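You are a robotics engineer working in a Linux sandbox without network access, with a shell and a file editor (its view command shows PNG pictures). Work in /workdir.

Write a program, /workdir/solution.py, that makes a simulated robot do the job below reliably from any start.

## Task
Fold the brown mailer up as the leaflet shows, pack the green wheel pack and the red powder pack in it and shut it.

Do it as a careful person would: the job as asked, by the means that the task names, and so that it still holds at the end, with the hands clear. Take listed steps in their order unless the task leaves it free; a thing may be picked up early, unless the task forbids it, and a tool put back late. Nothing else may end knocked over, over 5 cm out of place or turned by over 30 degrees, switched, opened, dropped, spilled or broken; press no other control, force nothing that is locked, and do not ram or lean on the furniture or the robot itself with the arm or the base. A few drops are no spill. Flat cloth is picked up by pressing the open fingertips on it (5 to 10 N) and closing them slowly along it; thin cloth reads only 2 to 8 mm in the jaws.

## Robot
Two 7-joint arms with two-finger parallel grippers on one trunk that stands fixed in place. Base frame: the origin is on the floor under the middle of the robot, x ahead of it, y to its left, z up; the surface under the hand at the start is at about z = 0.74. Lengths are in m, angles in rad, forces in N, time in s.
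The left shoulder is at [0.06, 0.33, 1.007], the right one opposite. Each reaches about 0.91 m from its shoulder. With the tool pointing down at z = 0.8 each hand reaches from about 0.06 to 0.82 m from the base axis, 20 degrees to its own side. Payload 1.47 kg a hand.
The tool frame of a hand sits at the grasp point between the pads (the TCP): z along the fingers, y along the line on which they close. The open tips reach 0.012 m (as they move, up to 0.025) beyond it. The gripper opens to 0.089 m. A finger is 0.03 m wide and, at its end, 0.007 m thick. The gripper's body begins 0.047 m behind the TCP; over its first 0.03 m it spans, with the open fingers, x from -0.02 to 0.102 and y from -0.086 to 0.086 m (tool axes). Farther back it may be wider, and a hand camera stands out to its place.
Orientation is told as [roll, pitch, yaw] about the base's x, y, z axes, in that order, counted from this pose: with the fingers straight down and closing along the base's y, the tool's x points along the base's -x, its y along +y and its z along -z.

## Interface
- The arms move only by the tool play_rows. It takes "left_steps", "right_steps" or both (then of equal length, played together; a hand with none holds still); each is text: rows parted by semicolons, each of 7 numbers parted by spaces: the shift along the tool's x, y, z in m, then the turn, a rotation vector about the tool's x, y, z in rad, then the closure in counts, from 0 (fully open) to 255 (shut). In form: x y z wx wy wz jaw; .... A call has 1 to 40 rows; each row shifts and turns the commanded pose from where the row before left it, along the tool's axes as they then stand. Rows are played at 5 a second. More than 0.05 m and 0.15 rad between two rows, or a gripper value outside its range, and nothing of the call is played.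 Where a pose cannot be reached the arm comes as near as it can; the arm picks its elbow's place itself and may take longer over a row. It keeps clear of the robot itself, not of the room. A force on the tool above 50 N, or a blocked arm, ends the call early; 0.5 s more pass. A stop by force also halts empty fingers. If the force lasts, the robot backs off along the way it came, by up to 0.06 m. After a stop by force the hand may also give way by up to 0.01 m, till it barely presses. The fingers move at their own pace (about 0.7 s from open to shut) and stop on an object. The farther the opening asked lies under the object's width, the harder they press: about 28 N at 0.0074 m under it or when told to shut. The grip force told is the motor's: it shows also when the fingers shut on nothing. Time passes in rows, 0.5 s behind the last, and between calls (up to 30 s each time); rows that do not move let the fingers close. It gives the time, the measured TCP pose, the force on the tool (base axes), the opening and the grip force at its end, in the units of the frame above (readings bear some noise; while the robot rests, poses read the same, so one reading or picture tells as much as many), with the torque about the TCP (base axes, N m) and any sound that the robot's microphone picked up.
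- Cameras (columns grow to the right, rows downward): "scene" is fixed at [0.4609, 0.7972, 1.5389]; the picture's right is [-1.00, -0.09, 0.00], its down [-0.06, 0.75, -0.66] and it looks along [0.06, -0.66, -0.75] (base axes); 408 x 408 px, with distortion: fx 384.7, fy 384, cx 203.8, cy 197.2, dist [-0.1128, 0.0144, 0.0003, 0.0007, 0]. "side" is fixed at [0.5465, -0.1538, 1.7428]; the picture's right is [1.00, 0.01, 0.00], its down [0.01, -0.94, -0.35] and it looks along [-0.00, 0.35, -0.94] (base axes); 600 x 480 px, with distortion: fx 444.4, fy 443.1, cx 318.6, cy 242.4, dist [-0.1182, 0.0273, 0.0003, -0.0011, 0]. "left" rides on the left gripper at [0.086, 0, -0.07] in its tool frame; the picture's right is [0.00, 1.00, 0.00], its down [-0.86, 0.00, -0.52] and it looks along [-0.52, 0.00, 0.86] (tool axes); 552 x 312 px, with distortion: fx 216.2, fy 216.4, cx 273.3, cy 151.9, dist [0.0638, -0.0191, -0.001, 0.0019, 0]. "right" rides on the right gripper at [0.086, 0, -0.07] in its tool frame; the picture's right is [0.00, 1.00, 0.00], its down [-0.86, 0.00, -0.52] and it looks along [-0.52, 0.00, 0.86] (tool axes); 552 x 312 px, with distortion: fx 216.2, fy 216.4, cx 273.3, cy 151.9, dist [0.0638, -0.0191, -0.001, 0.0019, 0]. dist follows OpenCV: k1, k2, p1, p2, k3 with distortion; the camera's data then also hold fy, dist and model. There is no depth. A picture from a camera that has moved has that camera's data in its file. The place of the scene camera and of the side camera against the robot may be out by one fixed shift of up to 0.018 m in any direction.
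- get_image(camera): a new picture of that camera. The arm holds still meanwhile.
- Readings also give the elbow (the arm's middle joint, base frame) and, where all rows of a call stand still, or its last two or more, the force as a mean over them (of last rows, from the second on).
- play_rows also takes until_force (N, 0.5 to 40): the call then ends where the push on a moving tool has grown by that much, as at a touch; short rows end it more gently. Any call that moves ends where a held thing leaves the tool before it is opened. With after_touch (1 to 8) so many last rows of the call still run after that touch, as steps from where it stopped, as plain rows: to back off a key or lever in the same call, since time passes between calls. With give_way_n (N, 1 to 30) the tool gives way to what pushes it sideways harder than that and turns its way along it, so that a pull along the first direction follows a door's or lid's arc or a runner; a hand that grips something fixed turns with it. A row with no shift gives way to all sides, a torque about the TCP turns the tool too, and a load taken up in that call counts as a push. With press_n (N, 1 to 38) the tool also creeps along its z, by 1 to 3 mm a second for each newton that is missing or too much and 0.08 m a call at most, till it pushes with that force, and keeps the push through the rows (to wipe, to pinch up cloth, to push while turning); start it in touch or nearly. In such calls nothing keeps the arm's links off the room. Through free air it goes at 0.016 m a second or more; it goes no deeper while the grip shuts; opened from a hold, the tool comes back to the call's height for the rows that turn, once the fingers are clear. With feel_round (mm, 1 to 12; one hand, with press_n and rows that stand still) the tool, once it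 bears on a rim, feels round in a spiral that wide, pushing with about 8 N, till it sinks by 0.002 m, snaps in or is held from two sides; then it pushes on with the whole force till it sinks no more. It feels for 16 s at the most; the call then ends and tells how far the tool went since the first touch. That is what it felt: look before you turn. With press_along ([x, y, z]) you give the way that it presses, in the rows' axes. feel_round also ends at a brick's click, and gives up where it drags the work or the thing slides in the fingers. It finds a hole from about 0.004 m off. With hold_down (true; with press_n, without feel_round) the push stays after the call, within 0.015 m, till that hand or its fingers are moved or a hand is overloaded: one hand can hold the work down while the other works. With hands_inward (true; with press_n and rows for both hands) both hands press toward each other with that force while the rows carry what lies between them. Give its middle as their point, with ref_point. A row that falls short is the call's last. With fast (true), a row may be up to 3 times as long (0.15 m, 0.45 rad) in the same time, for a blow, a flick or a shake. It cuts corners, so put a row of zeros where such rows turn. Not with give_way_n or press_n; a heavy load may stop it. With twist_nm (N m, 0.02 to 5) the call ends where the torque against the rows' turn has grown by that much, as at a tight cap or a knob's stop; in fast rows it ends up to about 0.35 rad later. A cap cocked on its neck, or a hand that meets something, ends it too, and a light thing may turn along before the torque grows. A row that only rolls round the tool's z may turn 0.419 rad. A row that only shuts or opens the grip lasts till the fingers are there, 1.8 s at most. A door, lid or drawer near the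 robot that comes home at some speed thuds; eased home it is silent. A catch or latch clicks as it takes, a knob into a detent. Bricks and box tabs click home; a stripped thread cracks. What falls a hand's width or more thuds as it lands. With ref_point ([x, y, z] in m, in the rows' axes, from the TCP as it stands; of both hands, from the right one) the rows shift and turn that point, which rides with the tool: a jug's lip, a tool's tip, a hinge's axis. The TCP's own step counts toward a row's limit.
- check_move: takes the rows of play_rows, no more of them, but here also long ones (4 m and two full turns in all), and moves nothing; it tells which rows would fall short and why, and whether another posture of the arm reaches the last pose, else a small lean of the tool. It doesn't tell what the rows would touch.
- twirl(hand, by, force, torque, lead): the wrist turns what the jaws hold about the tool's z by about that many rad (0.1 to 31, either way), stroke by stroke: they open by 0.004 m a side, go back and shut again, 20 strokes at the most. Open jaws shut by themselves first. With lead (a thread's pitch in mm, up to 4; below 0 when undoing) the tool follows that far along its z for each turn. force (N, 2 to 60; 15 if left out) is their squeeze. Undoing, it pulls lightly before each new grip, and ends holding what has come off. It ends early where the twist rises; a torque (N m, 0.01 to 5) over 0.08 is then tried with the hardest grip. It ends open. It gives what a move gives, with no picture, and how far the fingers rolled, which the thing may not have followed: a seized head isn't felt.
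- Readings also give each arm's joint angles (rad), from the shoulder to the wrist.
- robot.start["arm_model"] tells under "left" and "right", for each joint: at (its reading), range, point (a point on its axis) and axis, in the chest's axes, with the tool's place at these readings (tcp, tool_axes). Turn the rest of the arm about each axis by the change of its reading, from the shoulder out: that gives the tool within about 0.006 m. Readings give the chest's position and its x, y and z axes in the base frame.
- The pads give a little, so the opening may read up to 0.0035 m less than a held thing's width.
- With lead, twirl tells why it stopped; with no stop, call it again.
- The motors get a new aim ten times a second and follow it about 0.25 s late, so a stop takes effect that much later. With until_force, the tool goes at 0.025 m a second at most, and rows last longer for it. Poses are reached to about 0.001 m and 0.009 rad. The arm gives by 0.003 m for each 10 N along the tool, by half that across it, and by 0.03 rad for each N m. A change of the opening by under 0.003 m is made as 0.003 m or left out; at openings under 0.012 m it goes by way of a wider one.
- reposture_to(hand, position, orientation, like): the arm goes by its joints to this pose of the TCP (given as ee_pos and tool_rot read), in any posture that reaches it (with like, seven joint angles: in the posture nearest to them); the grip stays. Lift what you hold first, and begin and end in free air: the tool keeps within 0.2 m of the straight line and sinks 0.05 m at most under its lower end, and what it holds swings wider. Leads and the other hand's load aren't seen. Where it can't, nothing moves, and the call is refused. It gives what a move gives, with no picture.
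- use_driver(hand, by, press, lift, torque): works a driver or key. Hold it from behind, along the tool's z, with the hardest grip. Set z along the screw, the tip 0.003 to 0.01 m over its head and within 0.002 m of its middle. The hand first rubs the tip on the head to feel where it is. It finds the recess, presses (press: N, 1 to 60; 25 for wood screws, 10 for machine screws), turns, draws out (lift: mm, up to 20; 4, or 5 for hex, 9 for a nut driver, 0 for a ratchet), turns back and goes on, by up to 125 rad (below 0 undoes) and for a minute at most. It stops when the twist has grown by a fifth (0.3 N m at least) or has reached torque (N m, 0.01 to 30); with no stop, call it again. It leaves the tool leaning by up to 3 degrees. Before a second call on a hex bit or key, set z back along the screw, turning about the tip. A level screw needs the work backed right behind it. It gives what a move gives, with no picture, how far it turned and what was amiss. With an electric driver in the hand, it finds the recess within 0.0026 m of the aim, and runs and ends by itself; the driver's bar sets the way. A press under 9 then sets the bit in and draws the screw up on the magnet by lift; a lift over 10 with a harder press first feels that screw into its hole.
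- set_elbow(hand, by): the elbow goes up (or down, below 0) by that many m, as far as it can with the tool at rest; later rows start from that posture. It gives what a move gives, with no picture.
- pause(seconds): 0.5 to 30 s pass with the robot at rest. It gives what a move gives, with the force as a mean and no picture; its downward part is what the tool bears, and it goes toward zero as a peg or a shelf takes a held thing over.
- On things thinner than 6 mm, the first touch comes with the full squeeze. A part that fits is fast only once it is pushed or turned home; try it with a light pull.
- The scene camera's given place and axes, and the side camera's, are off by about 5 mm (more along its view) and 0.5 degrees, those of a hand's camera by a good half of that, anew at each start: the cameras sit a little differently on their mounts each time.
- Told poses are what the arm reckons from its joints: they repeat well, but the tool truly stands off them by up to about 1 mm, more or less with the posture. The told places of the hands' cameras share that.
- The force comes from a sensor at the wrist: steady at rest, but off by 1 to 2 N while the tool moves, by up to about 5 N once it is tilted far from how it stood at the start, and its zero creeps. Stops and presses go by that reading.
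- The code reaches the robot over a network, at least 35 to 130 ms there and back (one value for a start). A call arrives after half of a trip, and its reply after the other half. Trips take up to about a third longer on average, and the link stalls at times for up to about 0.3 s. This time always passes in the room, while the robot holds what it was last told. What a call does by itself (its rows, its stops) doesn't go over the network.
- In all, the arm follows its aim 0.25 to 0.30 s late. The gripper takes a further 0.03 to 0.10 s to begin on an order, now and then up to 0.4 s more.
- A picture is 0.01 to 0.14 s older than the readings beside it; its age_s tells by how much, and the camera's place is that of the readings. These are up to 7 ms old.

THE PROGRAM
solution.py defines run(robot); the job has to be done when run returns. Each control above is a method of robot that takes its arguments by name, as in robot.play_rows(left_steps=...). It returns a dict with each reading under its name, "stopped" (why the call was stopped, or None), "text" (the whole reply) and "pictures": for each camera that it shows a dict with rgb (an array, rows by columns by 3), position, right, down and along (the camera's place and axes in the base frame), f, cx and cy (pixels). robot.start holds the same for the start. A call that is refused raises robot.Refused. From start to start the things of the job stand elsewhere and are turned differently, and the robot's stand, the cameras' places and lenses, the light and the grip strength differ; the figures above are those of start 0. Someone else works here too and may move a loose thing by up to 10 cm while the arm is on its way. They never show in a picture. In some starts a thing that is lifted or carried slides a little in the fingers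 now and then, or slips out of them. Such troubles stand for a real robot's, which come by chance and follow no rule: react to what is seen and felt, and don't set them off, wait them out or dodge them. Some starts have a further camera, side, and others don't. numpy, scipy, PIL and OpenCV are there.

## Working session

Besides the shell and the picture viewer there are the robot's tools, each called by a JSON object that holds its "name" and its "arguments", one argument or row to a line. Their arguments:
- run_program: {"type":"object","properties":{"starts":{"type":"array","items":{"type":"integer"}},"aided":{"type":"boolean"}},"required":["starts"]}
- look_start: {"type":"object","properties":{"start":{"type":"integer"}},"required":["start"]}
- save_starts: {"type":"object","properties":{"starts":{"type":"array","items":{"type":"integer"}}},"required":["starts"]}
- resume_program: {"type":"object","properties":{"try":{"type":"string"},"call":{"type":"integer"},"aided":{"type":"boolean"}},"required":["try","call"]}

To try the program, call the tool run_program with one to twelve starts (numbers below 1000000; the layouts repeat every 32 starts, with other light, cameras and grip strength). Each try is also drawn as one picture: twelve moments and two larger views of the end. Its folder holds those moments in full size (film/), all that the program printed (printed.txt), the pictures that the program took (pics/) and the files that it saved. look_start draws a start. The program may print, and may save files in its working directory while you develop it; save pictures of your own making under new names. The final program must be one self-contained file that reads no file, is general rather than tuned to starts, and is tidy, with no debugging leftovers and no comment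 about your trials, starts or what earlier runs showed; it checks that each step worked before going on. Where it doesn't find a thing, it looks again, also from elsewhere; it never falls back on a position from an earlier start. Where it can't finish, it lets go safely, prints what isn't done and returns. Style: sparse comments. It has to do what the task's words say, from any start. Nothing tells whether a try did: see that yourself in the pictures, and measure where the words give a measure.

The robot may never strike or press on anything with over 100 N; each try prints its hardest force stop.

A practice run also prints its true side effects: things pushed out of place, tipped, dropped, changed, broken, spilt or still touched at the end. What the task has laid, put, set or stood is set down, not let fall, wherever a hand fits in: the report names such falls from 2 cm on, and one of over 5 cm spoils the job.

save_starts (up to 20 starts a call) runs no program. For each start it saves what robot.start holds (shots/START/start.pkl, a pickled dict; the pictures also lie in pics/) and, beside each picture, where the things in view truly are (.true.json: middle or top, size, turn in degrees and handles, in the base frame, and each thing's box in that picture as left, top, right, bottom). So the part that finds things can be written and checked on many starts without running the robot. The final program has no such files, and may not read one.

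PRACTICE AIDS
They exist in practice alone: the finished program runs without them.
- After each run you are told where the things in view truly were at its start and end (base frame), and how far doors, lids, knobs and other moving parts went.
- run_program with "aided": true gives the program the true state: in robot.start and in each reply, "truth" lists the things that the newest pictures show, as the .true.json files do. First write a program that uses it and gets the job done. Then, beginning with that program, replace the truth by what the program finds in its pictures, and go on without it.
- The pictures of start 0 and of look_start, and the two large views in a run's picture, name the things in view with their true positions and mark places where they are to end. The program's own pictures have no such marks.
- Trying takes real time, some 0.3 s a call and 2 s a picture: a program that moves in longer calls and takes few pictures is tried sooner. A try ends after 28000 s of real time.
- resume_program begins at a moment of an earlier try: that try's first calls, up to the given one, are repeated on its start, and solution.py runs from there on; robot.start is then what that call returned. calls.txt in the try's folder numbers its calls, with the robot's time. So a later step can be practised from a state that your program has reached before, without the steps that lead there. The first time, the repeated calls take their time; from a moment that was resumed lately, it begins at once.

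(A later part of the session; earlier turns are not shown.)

```bash
cd /workdir && for s in 58 59 60 61 62 63 54 56 57; do echo "### $s"; sed -n '/== 16/,$p' runs/080_start$s/log.txt | grep -v "^ L" | cut -c1-130 | awk '{print}' | head -40 | grep -E "==|r\[" | awk 'NR==1||NR==7||NR==8||NR>=12' | cut -c1-125 | head -18; done
```

```text
### 58
== 16 fold the tuck c311 t730 g[-32.1   2.   13. ] y-86 r[36.9  1.7 12. ] y-92
   . c317 t740 n4 l[129.5 -20.8 190.4] F[-0.1  0.   0.3] r[94.   2.6 59.9] F[ 1.5 -2.8 22.5] E-283 J38/81 | e(1.6 -0.4 -0.4) 
   . c318 t742 n4 l[129.5 -20.7 190.3] F[-0.1 -0.1  0.3] r[95.   2.5 59.8] F[ 1.1 -1.3 20.3] E-284 J38/81 | e(1.6 -0.4 -0.4) 
   . c323 t770 n36 l[  6.8 -38.2  73.5] F[-0.5 -2.   0.7] r[96.3  2.1 58.2] F[ 1.8 -0.7 21.2] E-283 J38/81 | e(1.6 -0.7 0.4) 
   . c325 t785 n4 l[   6.4 -119.8  163.5] F[-0.2 -0.4  0.3] r[96.3  2.1 58.1] F[ 1.7 -0.2 20.6] E-283 J38/81 | e(1.6 -1.6 0.7
   . c326 t788 n2 l[129.9 -19.5 189.8] F[-0.1  0.1  0.2] r[96.4  2.1 58.1] F[ 1.9 -0.2 20.8] E-283 J38/81 | e(1.6 -1.6 0.7) F
== 17 shut the lid c327 t788 g[-32.1   2.3  13. ] y-86 r[36.9  1.8 12. ] y-92
   . c328 t790 n1 l[ -9.8 -29.4 173.2] F[0.4 0.5 0.8] w61.2 r[96.8  1.8 58.1] F[ 1.9 -0.3 20.4] E-283 J38/81 | e(1.1 0.1 -0.1
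   . c329 t799 n33 l[-10.2 -18.3 106.7] F[-0.1 -0.6  1. ] w36.8 r[97.3 -5.5 29.2] F[ 0.6 -0.3  0.4] E-279 J36/80 | e(3.7 -22.
   . c330 t801 n7 l[ -9.9 -26.6  87.5] F[-0.5 -1.   1. ] w36.8 r[97.2 -5.5 29.2] F[0.2 0.  0.4] E-279 J36/80 | e(3.9 -24.4 1.
   . c331 t803 n8 l[ -9.3 -36.2  90.2] F[-0.3  0.   0.7] w54.5 r[97.3 -5.5 29.2] F[ 0.4 -0.3  0.2] E-279 J36/80 | e(3.7 -22.9
   . c332 t807 n14 l[-10.  -46.2  75.3] F[-0.6  1.4  7.6] w68.3 r[97.3 -5.6 29.2] F[ 0.2 -0.3  0.3] E-279 J36/80 | e(3.7 -22.
   . c333 t809 n2 l[130.7 -20.5 189.6] F[-0.1 -0.4  0.1] r[97.3 -5.5 29.2] F[ 0.4 -0.1 -0.1] E-279 J36/80 | e(3.8 -21.9 0.7) 
   . c334 t811 n2 l[130.3 -20.4 189.3] F[-0.1 -0.2  0.1] r[128.4 -24.3 160.6] F[ 0.5 -0.4  0.5] E-285 J59/109 | e(3.9 -21.6 0
   . c335 t812 n3 l[149.4   0.4 144.7] F[-0.  -0.4  0.4] r[150.2  -2.7 127.7] F[ 0.4 -0.2  0.3] E-302 J49/81 | e(3.9 -21.6 0.
   . c338 t814 n3 l[130.9 -19.8 201.6] F[ 0.1 -0.3  0.5] r[130.  -21.2 190.9] F[ 0.  -0.3  0.4] E-287 J60/109 | e(3.9 -21.6 0
   . c341 t816 n3 l[130.2 -19.8 189.9] F[-0.1 -0.5  0.6] r[129.3 -21.4 183.6] F[0.3 0.2 0.2] E-289 J61/109 | e(3.9 -21.6 0.6)
   . c342 t817 n1 l[126.4 -43.4 189.9] F[ 0.2 -0.6  0.6] r[133.  -41.6 183.4] F[0.2 0.3 0.4] E-289 J61/109 | e(0.7 0.3 -0.2) 
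### 59
== 16 fold the tuck c323 t771 g[-33.9   1.2  13. ] y95 r[35.1  4.3 12. ] y-93
   . c329 t782 n4 l[129.5 -20.3 189.7] F[ 0.4 -0.  -0.4] r[92.1  2.2 60.9] F[ 0.2 -2.6 21.8] E-284 J37/82 | e(0.2 -2.8 -0.8) 
   . c330 t783 n4 l[129.6 -20.2 189.7] F[ 0.5 -0.1 -0.3] r[91.9  2.2 60.9] F[ 0.4 -1.8 21.5] E-283 J37/82 | e(0.2 -2.8 -0.8) 
   . c335 t810 n36 l[  7.1 -38.5  74.1] F[ 0.1 -2.2  0. ] r[93.9 -0.5 60.3] F[ 0.4 -0.1 21.6] E-284 J37/82 | e(-0.7 -2.0 0.5)
   . c337 t825 n4 l[   6.7 -119.8  163.3] F[ 0.3  0.1 -0.6] r[93.9 -0.4 60.1] F[ 0.4  0.4 21.2] E-284 J37/82 | e(-0.4 -2.8 0.
   . c338 t828 n2 l[130.2 -19.6 189.5] F[ 0.2 -0.1 -0.7] r[93.9 -0.4 60.1] F[ 0.6 -0.1 21.7] E-284 J37/82 | e(-0.4 -2.8 0.9) 
== 17 shut the lid c339 t828 g[-32.5   1.1  13. ] y94 r[36.4  3.4 12. ] y-93
   . c340 t831 n1 l[ -9.5 -29.5 173.6] F[ 0.2 -0.2 -0.8] w61.1 r[94.2 -0.3 60.1] F[ 0.1  0.  21.5] E-284 J37/82 | e(-0.7 -1.6
   . c341 t840 n33 l[ -9.2 -19.  107.5] F[ 1.7 -2.2  0.6] w37.2 r[94.2 -0.3 60.1] F[ 0.3  0.  21.2] E-284 J37/82 | e(-0.8 -1.
   . c342 t842 n7 l[ -9.1 -27.   87.6] F[-0.  -2.6  0.4] w37.2 r[94.1 -0.3 60.1] F[ 0.4  0.  21.3] E-284 J37/82 | e(-0.8 -1.6
   . c343 t845 n8 l[ -8.9 -36.3  90.8] F[ 0.3 -0.  -0.7] w53.6 r[94.3 -0.4 60.2] F[ 0.9 -0.5 22.1] E-284 J37/81 | e(-0.8 -1.6
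   . c344 t848 n14 l[ -8.9 -49.   70.4] F[-0.  -0.2  1.2] w67.6 r[94.5 -0.4 60.1] F[ 1.3 -0.7 22.5] E-284 J37/81 | e(-0.8 -1.
   . c345 t851 n2 l[128.4 -20.2 189.3] F[ 0.3 -0.  -0.4] r[94.5 -0.4 60.1] F[ 1.1 -0.6 22.2] E-284 J37/81 | e(-0.7 -1.6 0.1) 
   . c346 t853 n2 l[128.5 -19.9 189. ] F[ 0.1 -0.1 -0.6] r[130.7 -24.1 173.7] F[ 0.  -0.2 -0.7] E-288 J60/110 | e(-0.8 -1.7 0
   . c347 t856 n3 l[149.8   0.5 144.2] F[ 0.2 -0.  -0.5] r[150.3  -3.2 135.2] F[-0.2 -0.1 -0.3] E-304 J50/82 | e(-0.8 -1.7 0.
   . c350 t858 n3 l[130.6 -19.7 202.1] F[ 0.2 -0.1 -0.6] r[130.8 -20.8 195.7] F[-0.1 -0.3 -0.5] E-290 J61/109 | e(-0.8 -1.7 0
   . c353 t859 n3 l[130.2 -19.8 190. ] F[ 0.1  0.1 -0.6] r[129.7 -21.2 185.9] F[ 0.  -0.4 -0.8] E-291 J61/110 | e(-0.8 -1.7 0
== END c353 t859 done | e(-1.2 -1.0 -0.0) lfe90 lbe90 lw91 lo90 lt84 li95 rfe90 rbe90 rw92 ro90 rt83 ri96 g[-33.1   1.3  13. 
### 60
== 16 fold the tuck c334 t749 g[-31.5   1.2  13. ] y94 r[36.5  1.1 12. ] y-94
   . c340 t759 n4 l[130.2 -20.8 189.7] F[ 0.5  0.9 -0.4] r[92.6  2.2 60.1] F[ 1.1 -1.9 21.3] E-284 J39/80 | e(0.5 -1.8 -0.2) 
   . c341 t760 n4 l[130.2 -20.8 189.7] F[ 0.4  0.7 -0.3] r[92.6  2.3 60.1] F[ 1.  -1.9 21.3] E-284 J39/80 | e(0.5 -1.8 -0.2) 
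   . c346 t787 n36 l[  7.4 -38.1  74.2] F[ 1.  -1.1  0. ] r[94.5  0.8 59.8] F[ 1.3 -0.4 21.8] E-284 J39/80 | e(-0.2 -1.4 0.4)
   . c348 t802 n4 l[   6.4 -119.6  164. ] F[ 0.4  0.8 -0.4] r[94.6  0.8 59.7] F[ 1.8 -0.4 21.8] E-284 J39/80 | e(-0.0 -2.2 0.
   . c349 t805 n2 l[130.  -19.8 189.8] F[ 0.4  0.7 -0.1] r[94.6  0.8 59.7] F[ 1.9 -0.6 22. ] E-284 J39/80 | e(-0.0 -2.2 0.9) 
== 17 shut the lid c350 t805 g[-31.4   1.7  13. ] y93 r[36.6  0.9 12. ] y-94
   . c351 t807 n1 l[ -9.2 -29.9 172.9] F[ 0.3  0.6 -0.1] w61.9 r[95.   1.4 59.6] F[ 1.4 -0.8 22. ] E-284 J39/80 | e(-0.3 -1.3
   . c352 t817 n33 l[ -9.7 -19.  107. ] F[-0.4 -0.5  0.7] w35.7 r[95.3  1.5 59.5] F[ 1.6 -0.2 21.4] E-284 J39/80 | e(-0.5 -1.
   . c353 t819 n7 l[ -9.  -26.7  86.7] F[ 0.3 -0.8  0.8] w35.3 r[95.3  1.5 59.4] F[ 1.7 -0.3 21.5] E-284 J39/80 | e(-0.5 -1.5
   . c354 t822 n8 l[ -9.3 -35.4  90.5] F[ 0.3  0.6 -0.1] w54.4 r[95.4  1.5 59.4] F[ 1.9 -0.6 21.5] E-284 J39/80 | e(-0.1 -1.5
   . c355 t825 n14 l[ -9.2 -48.8  69.9] F[-0.1  0.8  1.4] w67.2 r[95.4  1.3 59.4] F[ 2.  -0.6 21.6] E-284 J39/80 | e(-0.1 -1.
   . c356 t828 n2 l[128.6 -20.3 190.2] F[ 0.2  0.7 -0.2] r[95.4  1.3 59.4] F[ 2.  -0.6 21.6] E-284 J39/80 | e(-0.1 -1.4 0.3) 
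   . c357 t830 n2 l[128.6 -19.8 190. ] F[0.1 0.6 0. ] r[130.5 -23.5 174. ] F[ 0.1 -0.3 -0.2] E-287 J61/108 | e(0.0 -1.7 0.4) 
   . c358 t832 n3 l[150.   -0.2 145.4] F[0.4 0.7 0. ] r[151.   -2.7 134.8] F[ 0.2 -0.  -0.1] E-304 J51/80 | e(0.0 -1.7 0.4) l
   . c361 t834 n3 l[131.4 -20.  201.7] F[ 0.4  0.5 -0.1] r[131.1 -21.6 196.4] F[-0.  -0.4 -0.5] E-289 J61/107 | e(0.0 -1.7 0.
   . c364 t836 n3 l[130.2 -20.3 189.8] F[ 0.5  0.8 -0.1] r[129.7 -20.7 186.3] F[-0.1 -0.4 -0.5] E-289 J61/107 | e(0.0 -1.7 0.
== END c364 t836 done | e(-0.6 -1.1 0.4) lfe90 lbe90 lw93 lo90 lt84 li95 rfe90 rbe90 rw93 ro90 rt85 ri94 g[-30.7   1.1  13. ]
### 61
== 16 fold the tuck c312 t734 g[-32.1   0.   13. ] y-86 r[35.8  3.  12. ] y-91
   . c318 t744 n4 l[130.5 -21.  190.4] F[ 0.2 -0.1 -0.2] r[92.4  3.2 60.5] F[ 1.7 -2.2 21.9] E-283 J38/82 | e(1.2 -1.5 -0.8) 
   . c319 t745 n4 l[130.5 -20.9 190.4] F[-0.  -0.1 -0.3] r[92.8  3.2 60.5] F[ 1.4 -0.6 22.4] E-283 J38/82 | e(1.2 -1.5 -0.8) 
   . c324 t774 n36 l[  7.6 -39.1  73. ] F[ 0.2 -2.5  0.1] r[94.   0.9 60.2] F[ 1.3  0.3 22.3] E-283 J38/81 | e(0.6 -0.3 0.0) 
   . c326 t789 n4 l[   7.5 -119.9  163.6] F[-0.  -0.1 -0.3] r[94.2  1.  60.1] F[ 1.7  0.6 22. ] E-283 J38/81 | e(0.6 -1.4 0.4
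   . c327 t792 n2 l[129.4 -20.3 189.8] F[ 0.2 -0.3 -0.2] r[94.2  1.1 60.1] F[ 1.3  0.9 21.8] E-283 J38/81 | e(0.6 -1.4 0.4) F
== 17 shut the lid c328 t792 g[-31.7   0.4  13. ] y-86 r[36.3  2.7 12. ] y-91
   . c329 t794 n1 l[ -9.2 -29.7 173. ] F[0.2 0.6 0. ] w61.9 r[94.9  0.8 60. ] F[ 1.3  1.  21.9] E-283 J38/81 | e(0.0 -0.0 -0.
   . c330 t803 n33 l[ -9.6 -19.2 106.8] F[-0.7 -2.4  0.7] w37.9 r[95.   0.7 59.9] F[ 1.7  0.9 21.6] E-283 J38/81 | e(-0.1 -0.
   . c331 t805 n7 l[ -9.4 -27.4  87.3] F[-2.  -2.1  0.4] w37.6 r[95.1  0.8 59.9] F[ 1.6  0.8 21.8] E-283 J38/81 | e(-0.1 -0.1
   . c332 t807 n8 l[ -9.5 -36.9  90.8] F[-0.7  0.1 -0.5] w54.0 r[95.1  0.8 59.9] F[ 1.7  0.7 21.9] E-283 J38/81 | e(-0.1 -0.1
   . c333 t811 n14 l[ -9.5 -48.7  70.8] F[-0.2  0.3  1.2] w67.2 r[95.3  0.7 59.8] F[ 1.9  0.6 21.8] E-283 J38/81 | e(-0.1 -0.
   . c334 t813 n2 l[130.1 -20.3 189.7] F[ 0.1 -0.2 -0.1] r[95.3  0.7 59.8] F[ 2.   0.3 22.3] E-283 J38/81 | e(0.0 -0.0 -0.3) 
   . c335 t815 n2 l[129.7 -19.9 189.5] F[-0.  -0.1 -0.3] r[129.4 -24.1 174.5] F[0.9 0.9 0.3] E-285 J61/110 | e(0.0 -0.0 -0.3)
   . c336 t816 n3 l[150.6   0.8 144.3] F[-0.4  0.7 -0.2] r[150.3  -2.5 135.2] F[0.6 1.1 0.1] E-303 J50/81 | e(0.0 -0.0 -0.3) 
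   . c339 t818 n3 l[130.6 -19.4 201.4] F[ 0.1 -0.  -0.4] r[130.8 -20.9 196.5] F[0.8 0.9 0. ] E-288 J62/109 | e(0.0 -0.0 -0.3)
   . c342 t820 n3 l[129.8 -19.5 189.4] F[ 0.2 -0.  -0.4] r[129.3 -21.  186.5] F[ 0.7  0.7 -0.2] E-289 J61/109 | e(0.0 -0.0 -0
== END c342 t820 done | e(-0.2 0.7 -0.5) lfe90 lbe90 lw94 lo90 lt85 li94 rfe90 rbe90 rw92 ro90 rt83 ri96 g[-31.5   0.6  13. ]
### 62
== 16 fold the tuck c306 t710 g[-33.5  -0.2  13. ] y94 r[35.4  2.6 12. ] y88
   . c312 t720 n4 l[130.8 -19.6 190.3] F[ 0.3  0.1 -0.7] r[93.   2.8 60.1] F[ 0.7 -1.9 22.3] E-284 J37/82 | e(2.2 -2.5 -1.1) 
   . c313 t721 n4 l[130.8 -19.6 190.3] F[ 0.4  0.2 -0.6] r[93.   2.8 60.1] F[ 0.5 -1.9 22.1] E-284 J37/82 | e(2.2 -2.5 -1.1) 
   . c318 t747 n36 l[  7.  -38.1  73.8] F[ 0.5 -2.  -0.3] r[94.5  0.1 59.9] F[ 0.6  0.3 21. ] E-284 J37/82 | e(1.8 -1.2 0.1) 
   . c320 t762 n4 l[   6.4 -119.5  163.8] F[ 0.   0.2 -1.1] r[95.2  0.1 58.7] F[ 1.8 -0.9 21.8] E-284 J37/82 | e(1.7 -2.0 0.4
   . c321 t766 n2 l[129.7 -19.7 189.6] F[ 0.   0.8 -0.8] r[95.1  0.2 58.7] F[ 2.1 -1.1 22. ] E-284 J37/82 | e(1.7 -2.0 0.4) F
== 17 shut the lid c322 t766 g[-33.1  -0.   13. ] y94 r[35.9  0.7 12. ] y87
   . c323 t767 n1 l[ -9.5 -29.2 173.1] F[ 0.1  0.5 -0.8] w61.2 r[96.  -1.  58.7] F[ 1.  -0.6 21.5] E-284 J37/81 | e(1.2 0.3 -
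   . c324 t776 n33 l[-10.  -19.9 107.2] F[ 0.4 -1.7  0.6] w36.4 r[95.8 -1.  58.7] F[ 1.1  0.8 21.3] E-284 J37/82 | e(1.2 0.3 
   . c325 t778 n7 l[ -9.7 -27.4  87. ] F[-0.6 -2.3  0.3] w36.4 r[95.8 -1.  58.7] F[ 1.2  0.7 21.2] E-284 J37/82 | e(1.5 0.3 -
   . c326 t781 n8 l[ -9.7 -36.9  90.8] F[ 0.1  0.8 -0.5] w53.6 r[95.8 -1.  58.6] F[ 1.2  0.5 21.1] E-284 J37/82 | e(1.5 0.3 -
   . c327 t784 n14 l[ -9.3 -49.1  70.7] F[0.1 0.4 0.8] w67.9 r[95.9 -1.  58.6] F[ 1.   0.5 21.1] E-284 J37/82 | e(1.5 0.3 -0.
   . c328 t786 n2 l[129.5 -20.3 189.8] F[-0.6  0.1 -0.9] r[95.8 -1.  58.6] F[ 1.8  0.  22.1] E-284 J37/82 | e(1.4 0.3 -0.1) F
   . c329 t788 n2 l[130.4 -19.7 189.5] F[-0.2  0.6 -0.5] r[130.  -23.9 173.9] F[-0.4 -0.   0. ] E-287 J60/110 | e(1.4 0.2 0.1
   . c330 t790 n3 l[150.1   0.5 145. ] F[-0.3  0.5 -0.8] r[150.6  -2.3 134.9] F[-0.2 -0.1  0.2] E-303 J50/82 | e(1.4 0.2 0.1)
   . c333 t792 n3 l[130.5 -19.5 201.9] F[ 0.   0.6 -0.4] r[131.  -21.3 195.7] F[-0.2  0.1  0.2] E-289 J61/110 | e(1.4 0.2 0.1
   . c336 t793 n3 l[129.8 -19.6 189.9] F[-0.1  0.6 -0.6] r[130.4 -20.8 185.9] F[-0.1 -0.   0.1] E-289 J61/110 | e(1.4 0.2 0.1
== END c336 t793 done | e(0.6 0.5 -0.2) lfe90 lbe90 lw93 lo90 lt86 li94 rfe90 rbe90 rw93 ro90 rt84 ri95 g[-32.3  -0.5  13. ] 
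### 63
== 16 fold the tuck c311 t713 g[-32.7  -1.1  13. ] y-87 r[35.3  1.6 12. ] y88
   . c317 t724 n4 l[130.6 -21.1 190.2] F[-0.2  0.  -0.1] r[91.6  2.1 59.7] F[ 0.4 -3.9 23. ] E-283 J38/82 | e(2.0 -0.5 -1.0) 
   . c318 t725 n4 l[130.6 -21.  190.1] F[0.  0.1 0.3] r[92.6  2.  59.6] F[ 0.  -1.5 22.1] E-284 J37/82 | e(2.0 -0.5 -1.0) F90
   . c323 t752 n36 l[  6.3 -38.3  74. ] F[-0.1 -1.3 -0.6] r[93.7  1.5 59.4] F[ 0.2  0.1 20.9] E-284 J37/82 | e(0.7 -1.0 -0.4)
   . c325 t767 n4 l[   7.7 -119.   163.8] F[ 0.3  0.2 -1. ] r[93.7  1.6 59.2] F[ 0.1  0.4 20.8] E-284 J37/82 | e(0.7 -1.0 -0.
   . c326 t771 n2 l[128.5 -19.7 189.5] F[-0.2  0.1  0.1] r[93.6  1.7 59.2] F[ 0.3 -0.7 21.8] E-284 J37/82 | e(0.7 -1.0 -0.4) 
== 17 shut the lid c327 t771 g[-32.6  -1.1  13. ] y-87 r[36.4  0.6 12. ] y87
   . c328 t773 n1 l[ -8.4 -29.4 172.9] F[-0.3 -0.4 -0.9] w61.9 r[93.7 -0.4 59.2] F[ 0.4 -0.8 21.6] E-284 J37/82 | e(0.6 1.2 -
   . c329 t783 n33 l[ -9.1 -19.4 107.1] F[ 2.3 -1.6 -1. ] w35.6 r[93.9 -0.1 59.2] F[ 0.5 -0.3 21.2] E-284 J37/82 | e(0.9 0.3 
   . c330 t785 n7 l[ -9.1 -27.5  87.4] F[ 1.4 -1.2 -0.5] w35.6 r[93.9 -0.1 59.2] F[ 0.7 -0.3 21.5] E-284 J37/82 | e(0.9 0.4 -
   . c331 t787 n8 l[ -8.8 -37.   90.6] F[ 1.2  0.4 -1.6] w54.1 r[94.   0.  59.1] F[ 0.7 -0.2 21.1] E-284 J37/82 | e(1.3 0.4 -
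   . c332 t790 n14 l[ -9.  -49.2  70.8] F[-0.7 -0.1  0.6] w66.8 r[94.1  0.  59.1] F[ 0.7 -0.4 21.3] E-284 J37/82 | e(1.3 0.4 
   . c333 t793 n2 l[128.7 -20.5 189.3] F[ 0.   0.  -0.2] r[94.1  0.  59.1] F[ 0.5  0.  21.3] E-284 J37/82 | e(1.1 0.3 -0.1) F
   . c334 t795 n2 l[128.7 -20.1 189. ] F[ 0.2 -0.2 -0.1] r[129.8 -22.9 174.6] F[-0.5  0.3  0.2] E-287 J61/110 | e(1.2 0.3 -0.
   . c335 t798 n3 l[150.1  -0.4 144.3] F[ 0.7 -0.6 -1.6] r[150.9  -2.3 135.8] F[-0.2  0.2  0.2] E-304 J50/81 | e(1.2 0.3 -0.1
   . c338 t799 n3 l[130.9 -20.2 201. ] F[-0.  -0.1 -0.3] r[130.8 -21.5 196.4] F[-0.4  0.2  0.2] E-288 J61/110 | e(1.2 0.3 -0.
   . c341 t801 n3 l[130.1 -20.4 190.3] F[-0.1  0.2 -0.2] r[129.4 -20.9 186.7] F[-0.5  0.3  0.3] E-289 J61/110 | e(1.2 0.3 -0.
== END c341 t801 done | e(0.4 0.5 -0.4) lfe90 lbe90 lw94 lo90 lt86 li93 rfe90 rbe90 rw93 ro90 rt82 ri97 g[-31.7  -0.5  13. ] 
### 54
== 16 fold the tuck c311 t722 g[-32.5   3.2  13. ] y94 r[36.5  2.6 12. ] y-93
   . c317 t732 n4 l[130.4 -20.  190.1] F[ 0.2  0.4 -0.2] r[93.5  2.7 60.3] F[ 0.6 -2.5 22.1] E-283 J39/80 | e(1.6 -1.6 0.2) F
   . c318 t733 n4 l[130.4 -20.  190.1] F[ 0.3  0.2 -0.3] r[93.5  2.7 60.2] F[ 0.6 -2.5 22.1] E-283 J39/80 | e(1.6 -1.6 0.2) F
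   . c323 t762 n36 l[  6.6 -39.   73.5] F[ 0.6 -1.9  0.2] r[95.7  3.6 58.8] F[ 1.4  0.1 20.7] E-283 J39/80 | e(1.7 -2.6 0.5) 
   . c325 t777 n4 l[   7.2 -120.1  164. ] F[ 0.7  0.4 -0.1] r[95.4  3.6 58.7] F[ 1.7  0.1 21.2] E-283 J39/80 | e(1.9 -3.5 1.1
   . c326 t780 n2 l[128.8 -19.2 189.3] F[ 0.6  0.2 -0.5] r[95.4  3.6 58.7] F[ 1.7 -0.  21.3] E-283 J39/80 | e(1.9 -3.5 1.1) F
== 17 shut the lid c327 t780 g[-32.5   3.4  13. ] y94 r[36.5  2.5 12. ] y-93
   . c328 t782 n1 l[-10.1 -30.2 172.8] F[ 0.9  0.7 -0.2] w61.2 r[96.2  2.8 58.7] F[ 1.4 -0.  21.2] E-283 J39/80 | e(1.1 -1.9 
   . c329 t791 n33 l[ -9.9 -19.3 107.5] F[ 0.4 -1.9  1. ] w36.0 r[96.3  2.8 58.6] F[ 1.8  0.4 20.8] E-283 J39/80 | e(1.3 -2.0
   . c330 t793 n7 l[ -9.3 -28.3  87.5] F[ 2.1 -1.3  0.5] w36.0 r[96.3  2.8 58.6] F[ 1.5  0.2 20.6] E-283 J39/80 | e(1.6 -2.0 
   . c331 t796 n8 l[ -9.6 -37.   90.9] F[ 0.8  0.7 -0.1] w54.5 r[96.3  2.8 58.5] F[ 1.6  0.4 20.4] E-283 J39/80 | e(1.6 -2.0 
   . c332 t799 n14 l[ -9.  -49.   70.8] F[0.3 0.2 1.3] w67.6 r[96.3  2.7 58.5] F[ 2.3 -0.2 21.1] E-283 J39/80 | e(1.6 -2.0 0.
   . c333 t801 n2 l[129.5 -19.8 190.1] F[-0.2  0.4 -0.1] r[97.5 -4.9 29.2] F[ 0.2 -0.3  0. ] E-278 J36/79 | e(3.6 -2.0 0.7) F
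   . c334 t803 n2 l[129.7 -19.6 189.3] F[ 0.2  0.  -0.3] r[130.2 -24.2 160.1] F[-0.  -0.3 -0.5] E-287 J58/107 | e(3.5 -2.0 0.
   . c335 t804 n3 l[150.4  -0.  144.6] F[0.8 0.6 0.3] r[151.   -3.2 126.9] F[-0.2 -0.5 -0.1] E-302 J50/79 | e(3.5 -2.0 0.7) l
   . c338 t806 n3 l[130.7 -20.3 201.5] F[ 0.3  0.1 -0.4] r[130.1 -21.6 190.4] F[-0.1 -0.2 -0.2] E-288 J60/107 | e(3.5 -2.0 0.
   . c341 t808 n3 l[130.2 -20.2 189.6] F[ 0.3  0.1 -0.3] r[130.  -20.  183.6] F[ 0.1 -0.3 -0.1] E-288 J61/107 | e(3.5 -2.0 0.
== END c341 t808 done | e(0.7 -1.6 0.7) lfe90 lbe90 lw92 lo90 lt81 li98 rfe90 rbe90 rw90 ro90 rt84 ri95 g[-31.7   4.   13. ] 
### 56
== 16 fold the tuck c324 t776 g[-30.9   1.   13. ] y-85 r[37.1  0.5 12. ] y88
   . c330 t786 n4 l[129.4 -20.8 190.3] F[ 0.4 -0.8 -0.1] r[92.7  2.1 61.6] F[ 1.5 -4.1 22.7] E-284 J39/81 | e(0.0 0.2 0.4) F9
   . c331 t788 n4 l[129.4 -20.7 190.3] F[ 0.3 -0.9  0. ] r[92.6  2.2 61.6] F[ 0.5 -2.4 21.6] E-284 J39/81 | e(0.0 0.2 0.4) F9
   . c336 t816 n36 l[  6.4 -37.9  73.7] F[-0.2 -2.7  0.6] r[93.5  2.7 61.1] F[ 2.  -0.9 22. ] E-284 J38/81 | e(0.0 -0.6 0.5) 
   . c338 t831 n4 l[   6.5 -119.4  163.8] F[ 0.4 -0.7 -0.2] r[93.8  2.9 60.8] F[ 2.1 -0.2 21.3] E-284 J38/81 | e(0.5 -0.7 0.7
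   . c339 t834 n2 l[128.8 -19.3 189.2] F[ 0.3 -0.2  0. ] r[93.9  2.9 60.8] F[ 2.1 -0.4 21.9] E-284 J38/81 | e(0.5 -0.7 0.7) F
== 17 shut the lid c340 t834 g[-31.3   1.5  13. ] y-85 r[36.7  1.5 12. ] y88
   . c341 t836 n1 l[-10.  -30.4 173.3] F[ 0.4 -0.9 -0.3] w61.9 r[94.5  2.5 60.8] F[ 1.8 -0.  22. ] E-284 J38/81 | e(-0.1 0.4 
   . c342 t846 n33 l[-10.2 -19.9 107.5] F[ 0.  -2.6  0.9] w35.6 r[94.7  2.6 60.6] F[ 2.  -0.  21.5] E-284 J38/81 | e(0.1 0.5 
   . c343 t848 n7 l[ -9.2 -27.4  87.6] F[ 1.7 -1.8  1. ] w35.9 r[94.7  2.6 60.6] F[ 2.1  0.1 21.5] E-284 J38/81 | e(0.3 -0.3 
   . c344 t850 n8 l[ -9.5 -36.7  91.2] F[ 0.5 -0.6 -0.2] w54.3 r[94.7  2.5 60.5] F[ 2.   0.5 20.9] E-284 J38/81 | e(0.3 -0.3 
   . c345 t854 n14 l[ -9.4 -49.   71.1] F[ 0.2 -0.9  1.8] w67.1 r[94.8  2.4 60.4] F[ 2.3 -0.1 21.5] E-284 J38/81 | e(0.3 -0.3
   . c346 t856 n2 l[130.5 -20.5 189.6] F[ 0.4 -0.5 -0.3] r[94.8  2.5 60.4] F[ 2.8  0.2 20.9] E-284 J38/81 | e(0.4 -0.3 0.2) F
   . c347 t858 n2 l[129.7 -19.9 189.9] F[ 0.4 -0.6  0. ] r[131.  -23.3 173.4] F[ 0.1  0.1 -0.6] E-288 J60/108 | e(0.3 -0.2 0.
   . c348 t860 n3 l[149.6  -0.  144.9] F[ 0.4 -0.8  0.1] r[150.2  -2.9 135.2] F[0.1 0.6 0. ] E-304 J51/80 | e(0.3 -0.2 0.3) l
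   . c351 t862 n3 l[130.6 -19.9 202.5] F[ 0.4 -0.7 -0.2] r[130.6 -21.3 196.1] F[ 0.2 -0.3 -0.5] E-288 J61/108 | e(0.3 -0.2 0.
   . c354 t863 n3 l[129.5 -20.3 190.2] F[ 0.5 -0.6 -0.2] r[129.6 -21.  186.7] F[ 0.2 -0.1 -0.5] E-289 J61/108 | e(0.3 -0.2 0.
== END c354 t863 done | e(0.0 0.5 0.0) lfe90 lbe90 lw93 lo90 lt86 li94 rfe90 rbe90 rw94 ro90 rt85 ri94 g[-31.    0.7  13. ] y
### 57
== 16 fold the tuck c310 t726 g[-32.2  -0.4  13. ] y-87 r[35.8  2.9 12. ] y-93
   . c316 t737 n4 l[129.6 -19.8 189.7] F[ 0.6 -0.2  0.2] r[91.7  1.7 60.5] F[ 0.4 -3.5 22.7] E-284 J37/83 | e(1.2 0.5 -0.8) F
   . c317 t738 n4 l[129.5 -19.8 189.7] F[ 0.5 -0.3  0.2] r[92.   1.9 60.5] F[-0.3 -1.7 21.6] E-284 J37/83 | e(1.2 0.5 -0.8) F
   . c322 t765 n36 l[  6.9 -38.8  73.2] F[ 1.1 -2.4  0.8] r[93.2  0.6 60.3] F[ 0.  -0.6 22.3] E-285 J37/83 | e(0.6 -0.7 0.5) 
   . c324 t780 n4 l[   6.9 -119.7  163.6] F[ 0.6 -0.3  0.3] r[93.5  0.8 60.1] F[ 0.1 -0.5 22.2] E-285 J37/83 | e(0.5 -0.7 0.6
   . c325 t783 n2 l[129.9 -19.7 189. ] F[ 0.6 -0.1  0.5] r[93.5  0.8 60.1] F[ 0.1 -0.2 21.5] E-285 J37/83 | e(0.5 -0.7 0.6) F
== 17 shut the lid c326 t783 g[-32.6   0.   13. ] y-87 r[35.4  2.8 12. ] y-93
   . c327 t785 n1 l[-10.4 -30.4 173.7] F[ 0.9 -0.8  0.4] w61.9 r[93.7  0.7 60.2] F[-0.3 -0.2 21.2] E-285 J37/83 | e(0.6 0.7 -
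   . c328 t795 n33 l[ -9.4 -19.3 107.5] F[ 2.6 -1.8  1.3] w35.7 r[94.   0.7 60. ] F[ 0.3 -0.5 22.1] E-285 J37/82 | e(0.6 0.7 
   . c329 t797 n7 l[ -9.3 -27.4  87.9] F[ 0.  -2.4  1.3] w35.7 r[94.   0.8 60. ] F[ 0.5 -0.9 22.2] E-285 J37/82 | e(0.6 0.7 -
   . c330 t799 n8 l[ -9.7 -36.8  91. ] F[ 0.6 -0.4  0.5] w53.9 r[94.   0.8 60. ] F[ 0.1 -0.6 22.4] E-285 J37/82 | e(0.9 0.3 0
   . c331 t803 n14 l[ -8.9 -49.1  70.3] F[ 0.2 -1.3  1.7] w66.8 r[94.2  0.8 59.9] F[ 0.3 -0.5 22.1] E-285 J37/82 | e(0.9 0.3 
   . c332 t805 n2 l[129.7 -20.1 189.8] F[ 0.1 -0.4  0.5] r[94.2  0.8 59.9] F[ 0.6 -0.7 22.2] E-285 J37/82 | e(0.8 0.4 0.0) F9
   . c333 t807 n2 l[130.3 -19.9 189.5] F[ 0.6 -0.1  0.4] r[130.6 -24.2 174.5] F[-0.3 -0.3 -0.1] E-288 J60/110 | e(1.2 0.4 -0.
   . c334 t808 n3 l[150.1   0.  145. ] F[ 0.8 -0.4  0.4] r[150.4  -2.4 134.9] F[-0.7 -0.2 -0.4] E-305 J49/82 | e(1.2 0.4 -0.0
   . c337 t810 n3 l[130.9 -20.2 201.7] F[ 0.6 -0.   0.2] r[130.9 -20.9 196. ] F[-0.6 -0.  -0.2] E-290 J61/110 | e(1.2 0.4 -0.
   . c340 t812 n3 l[130.1 -20.2 189.8] F[ 0.6 -0.1  0.3] r[130.5 -20.6 186. ] F[-0.3 -0.   0.1] E-290 J61/110 | e(1.2 0.4 -0.
== END c340 t812 done | e(0.5 0.7 -0.4) lfe90 lbe90 lw93 lo90 lt82 li97 rfe90 rbe90 rw92 ro90 rt84 ri95 g[-31.9   0.5  13. ] 
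```

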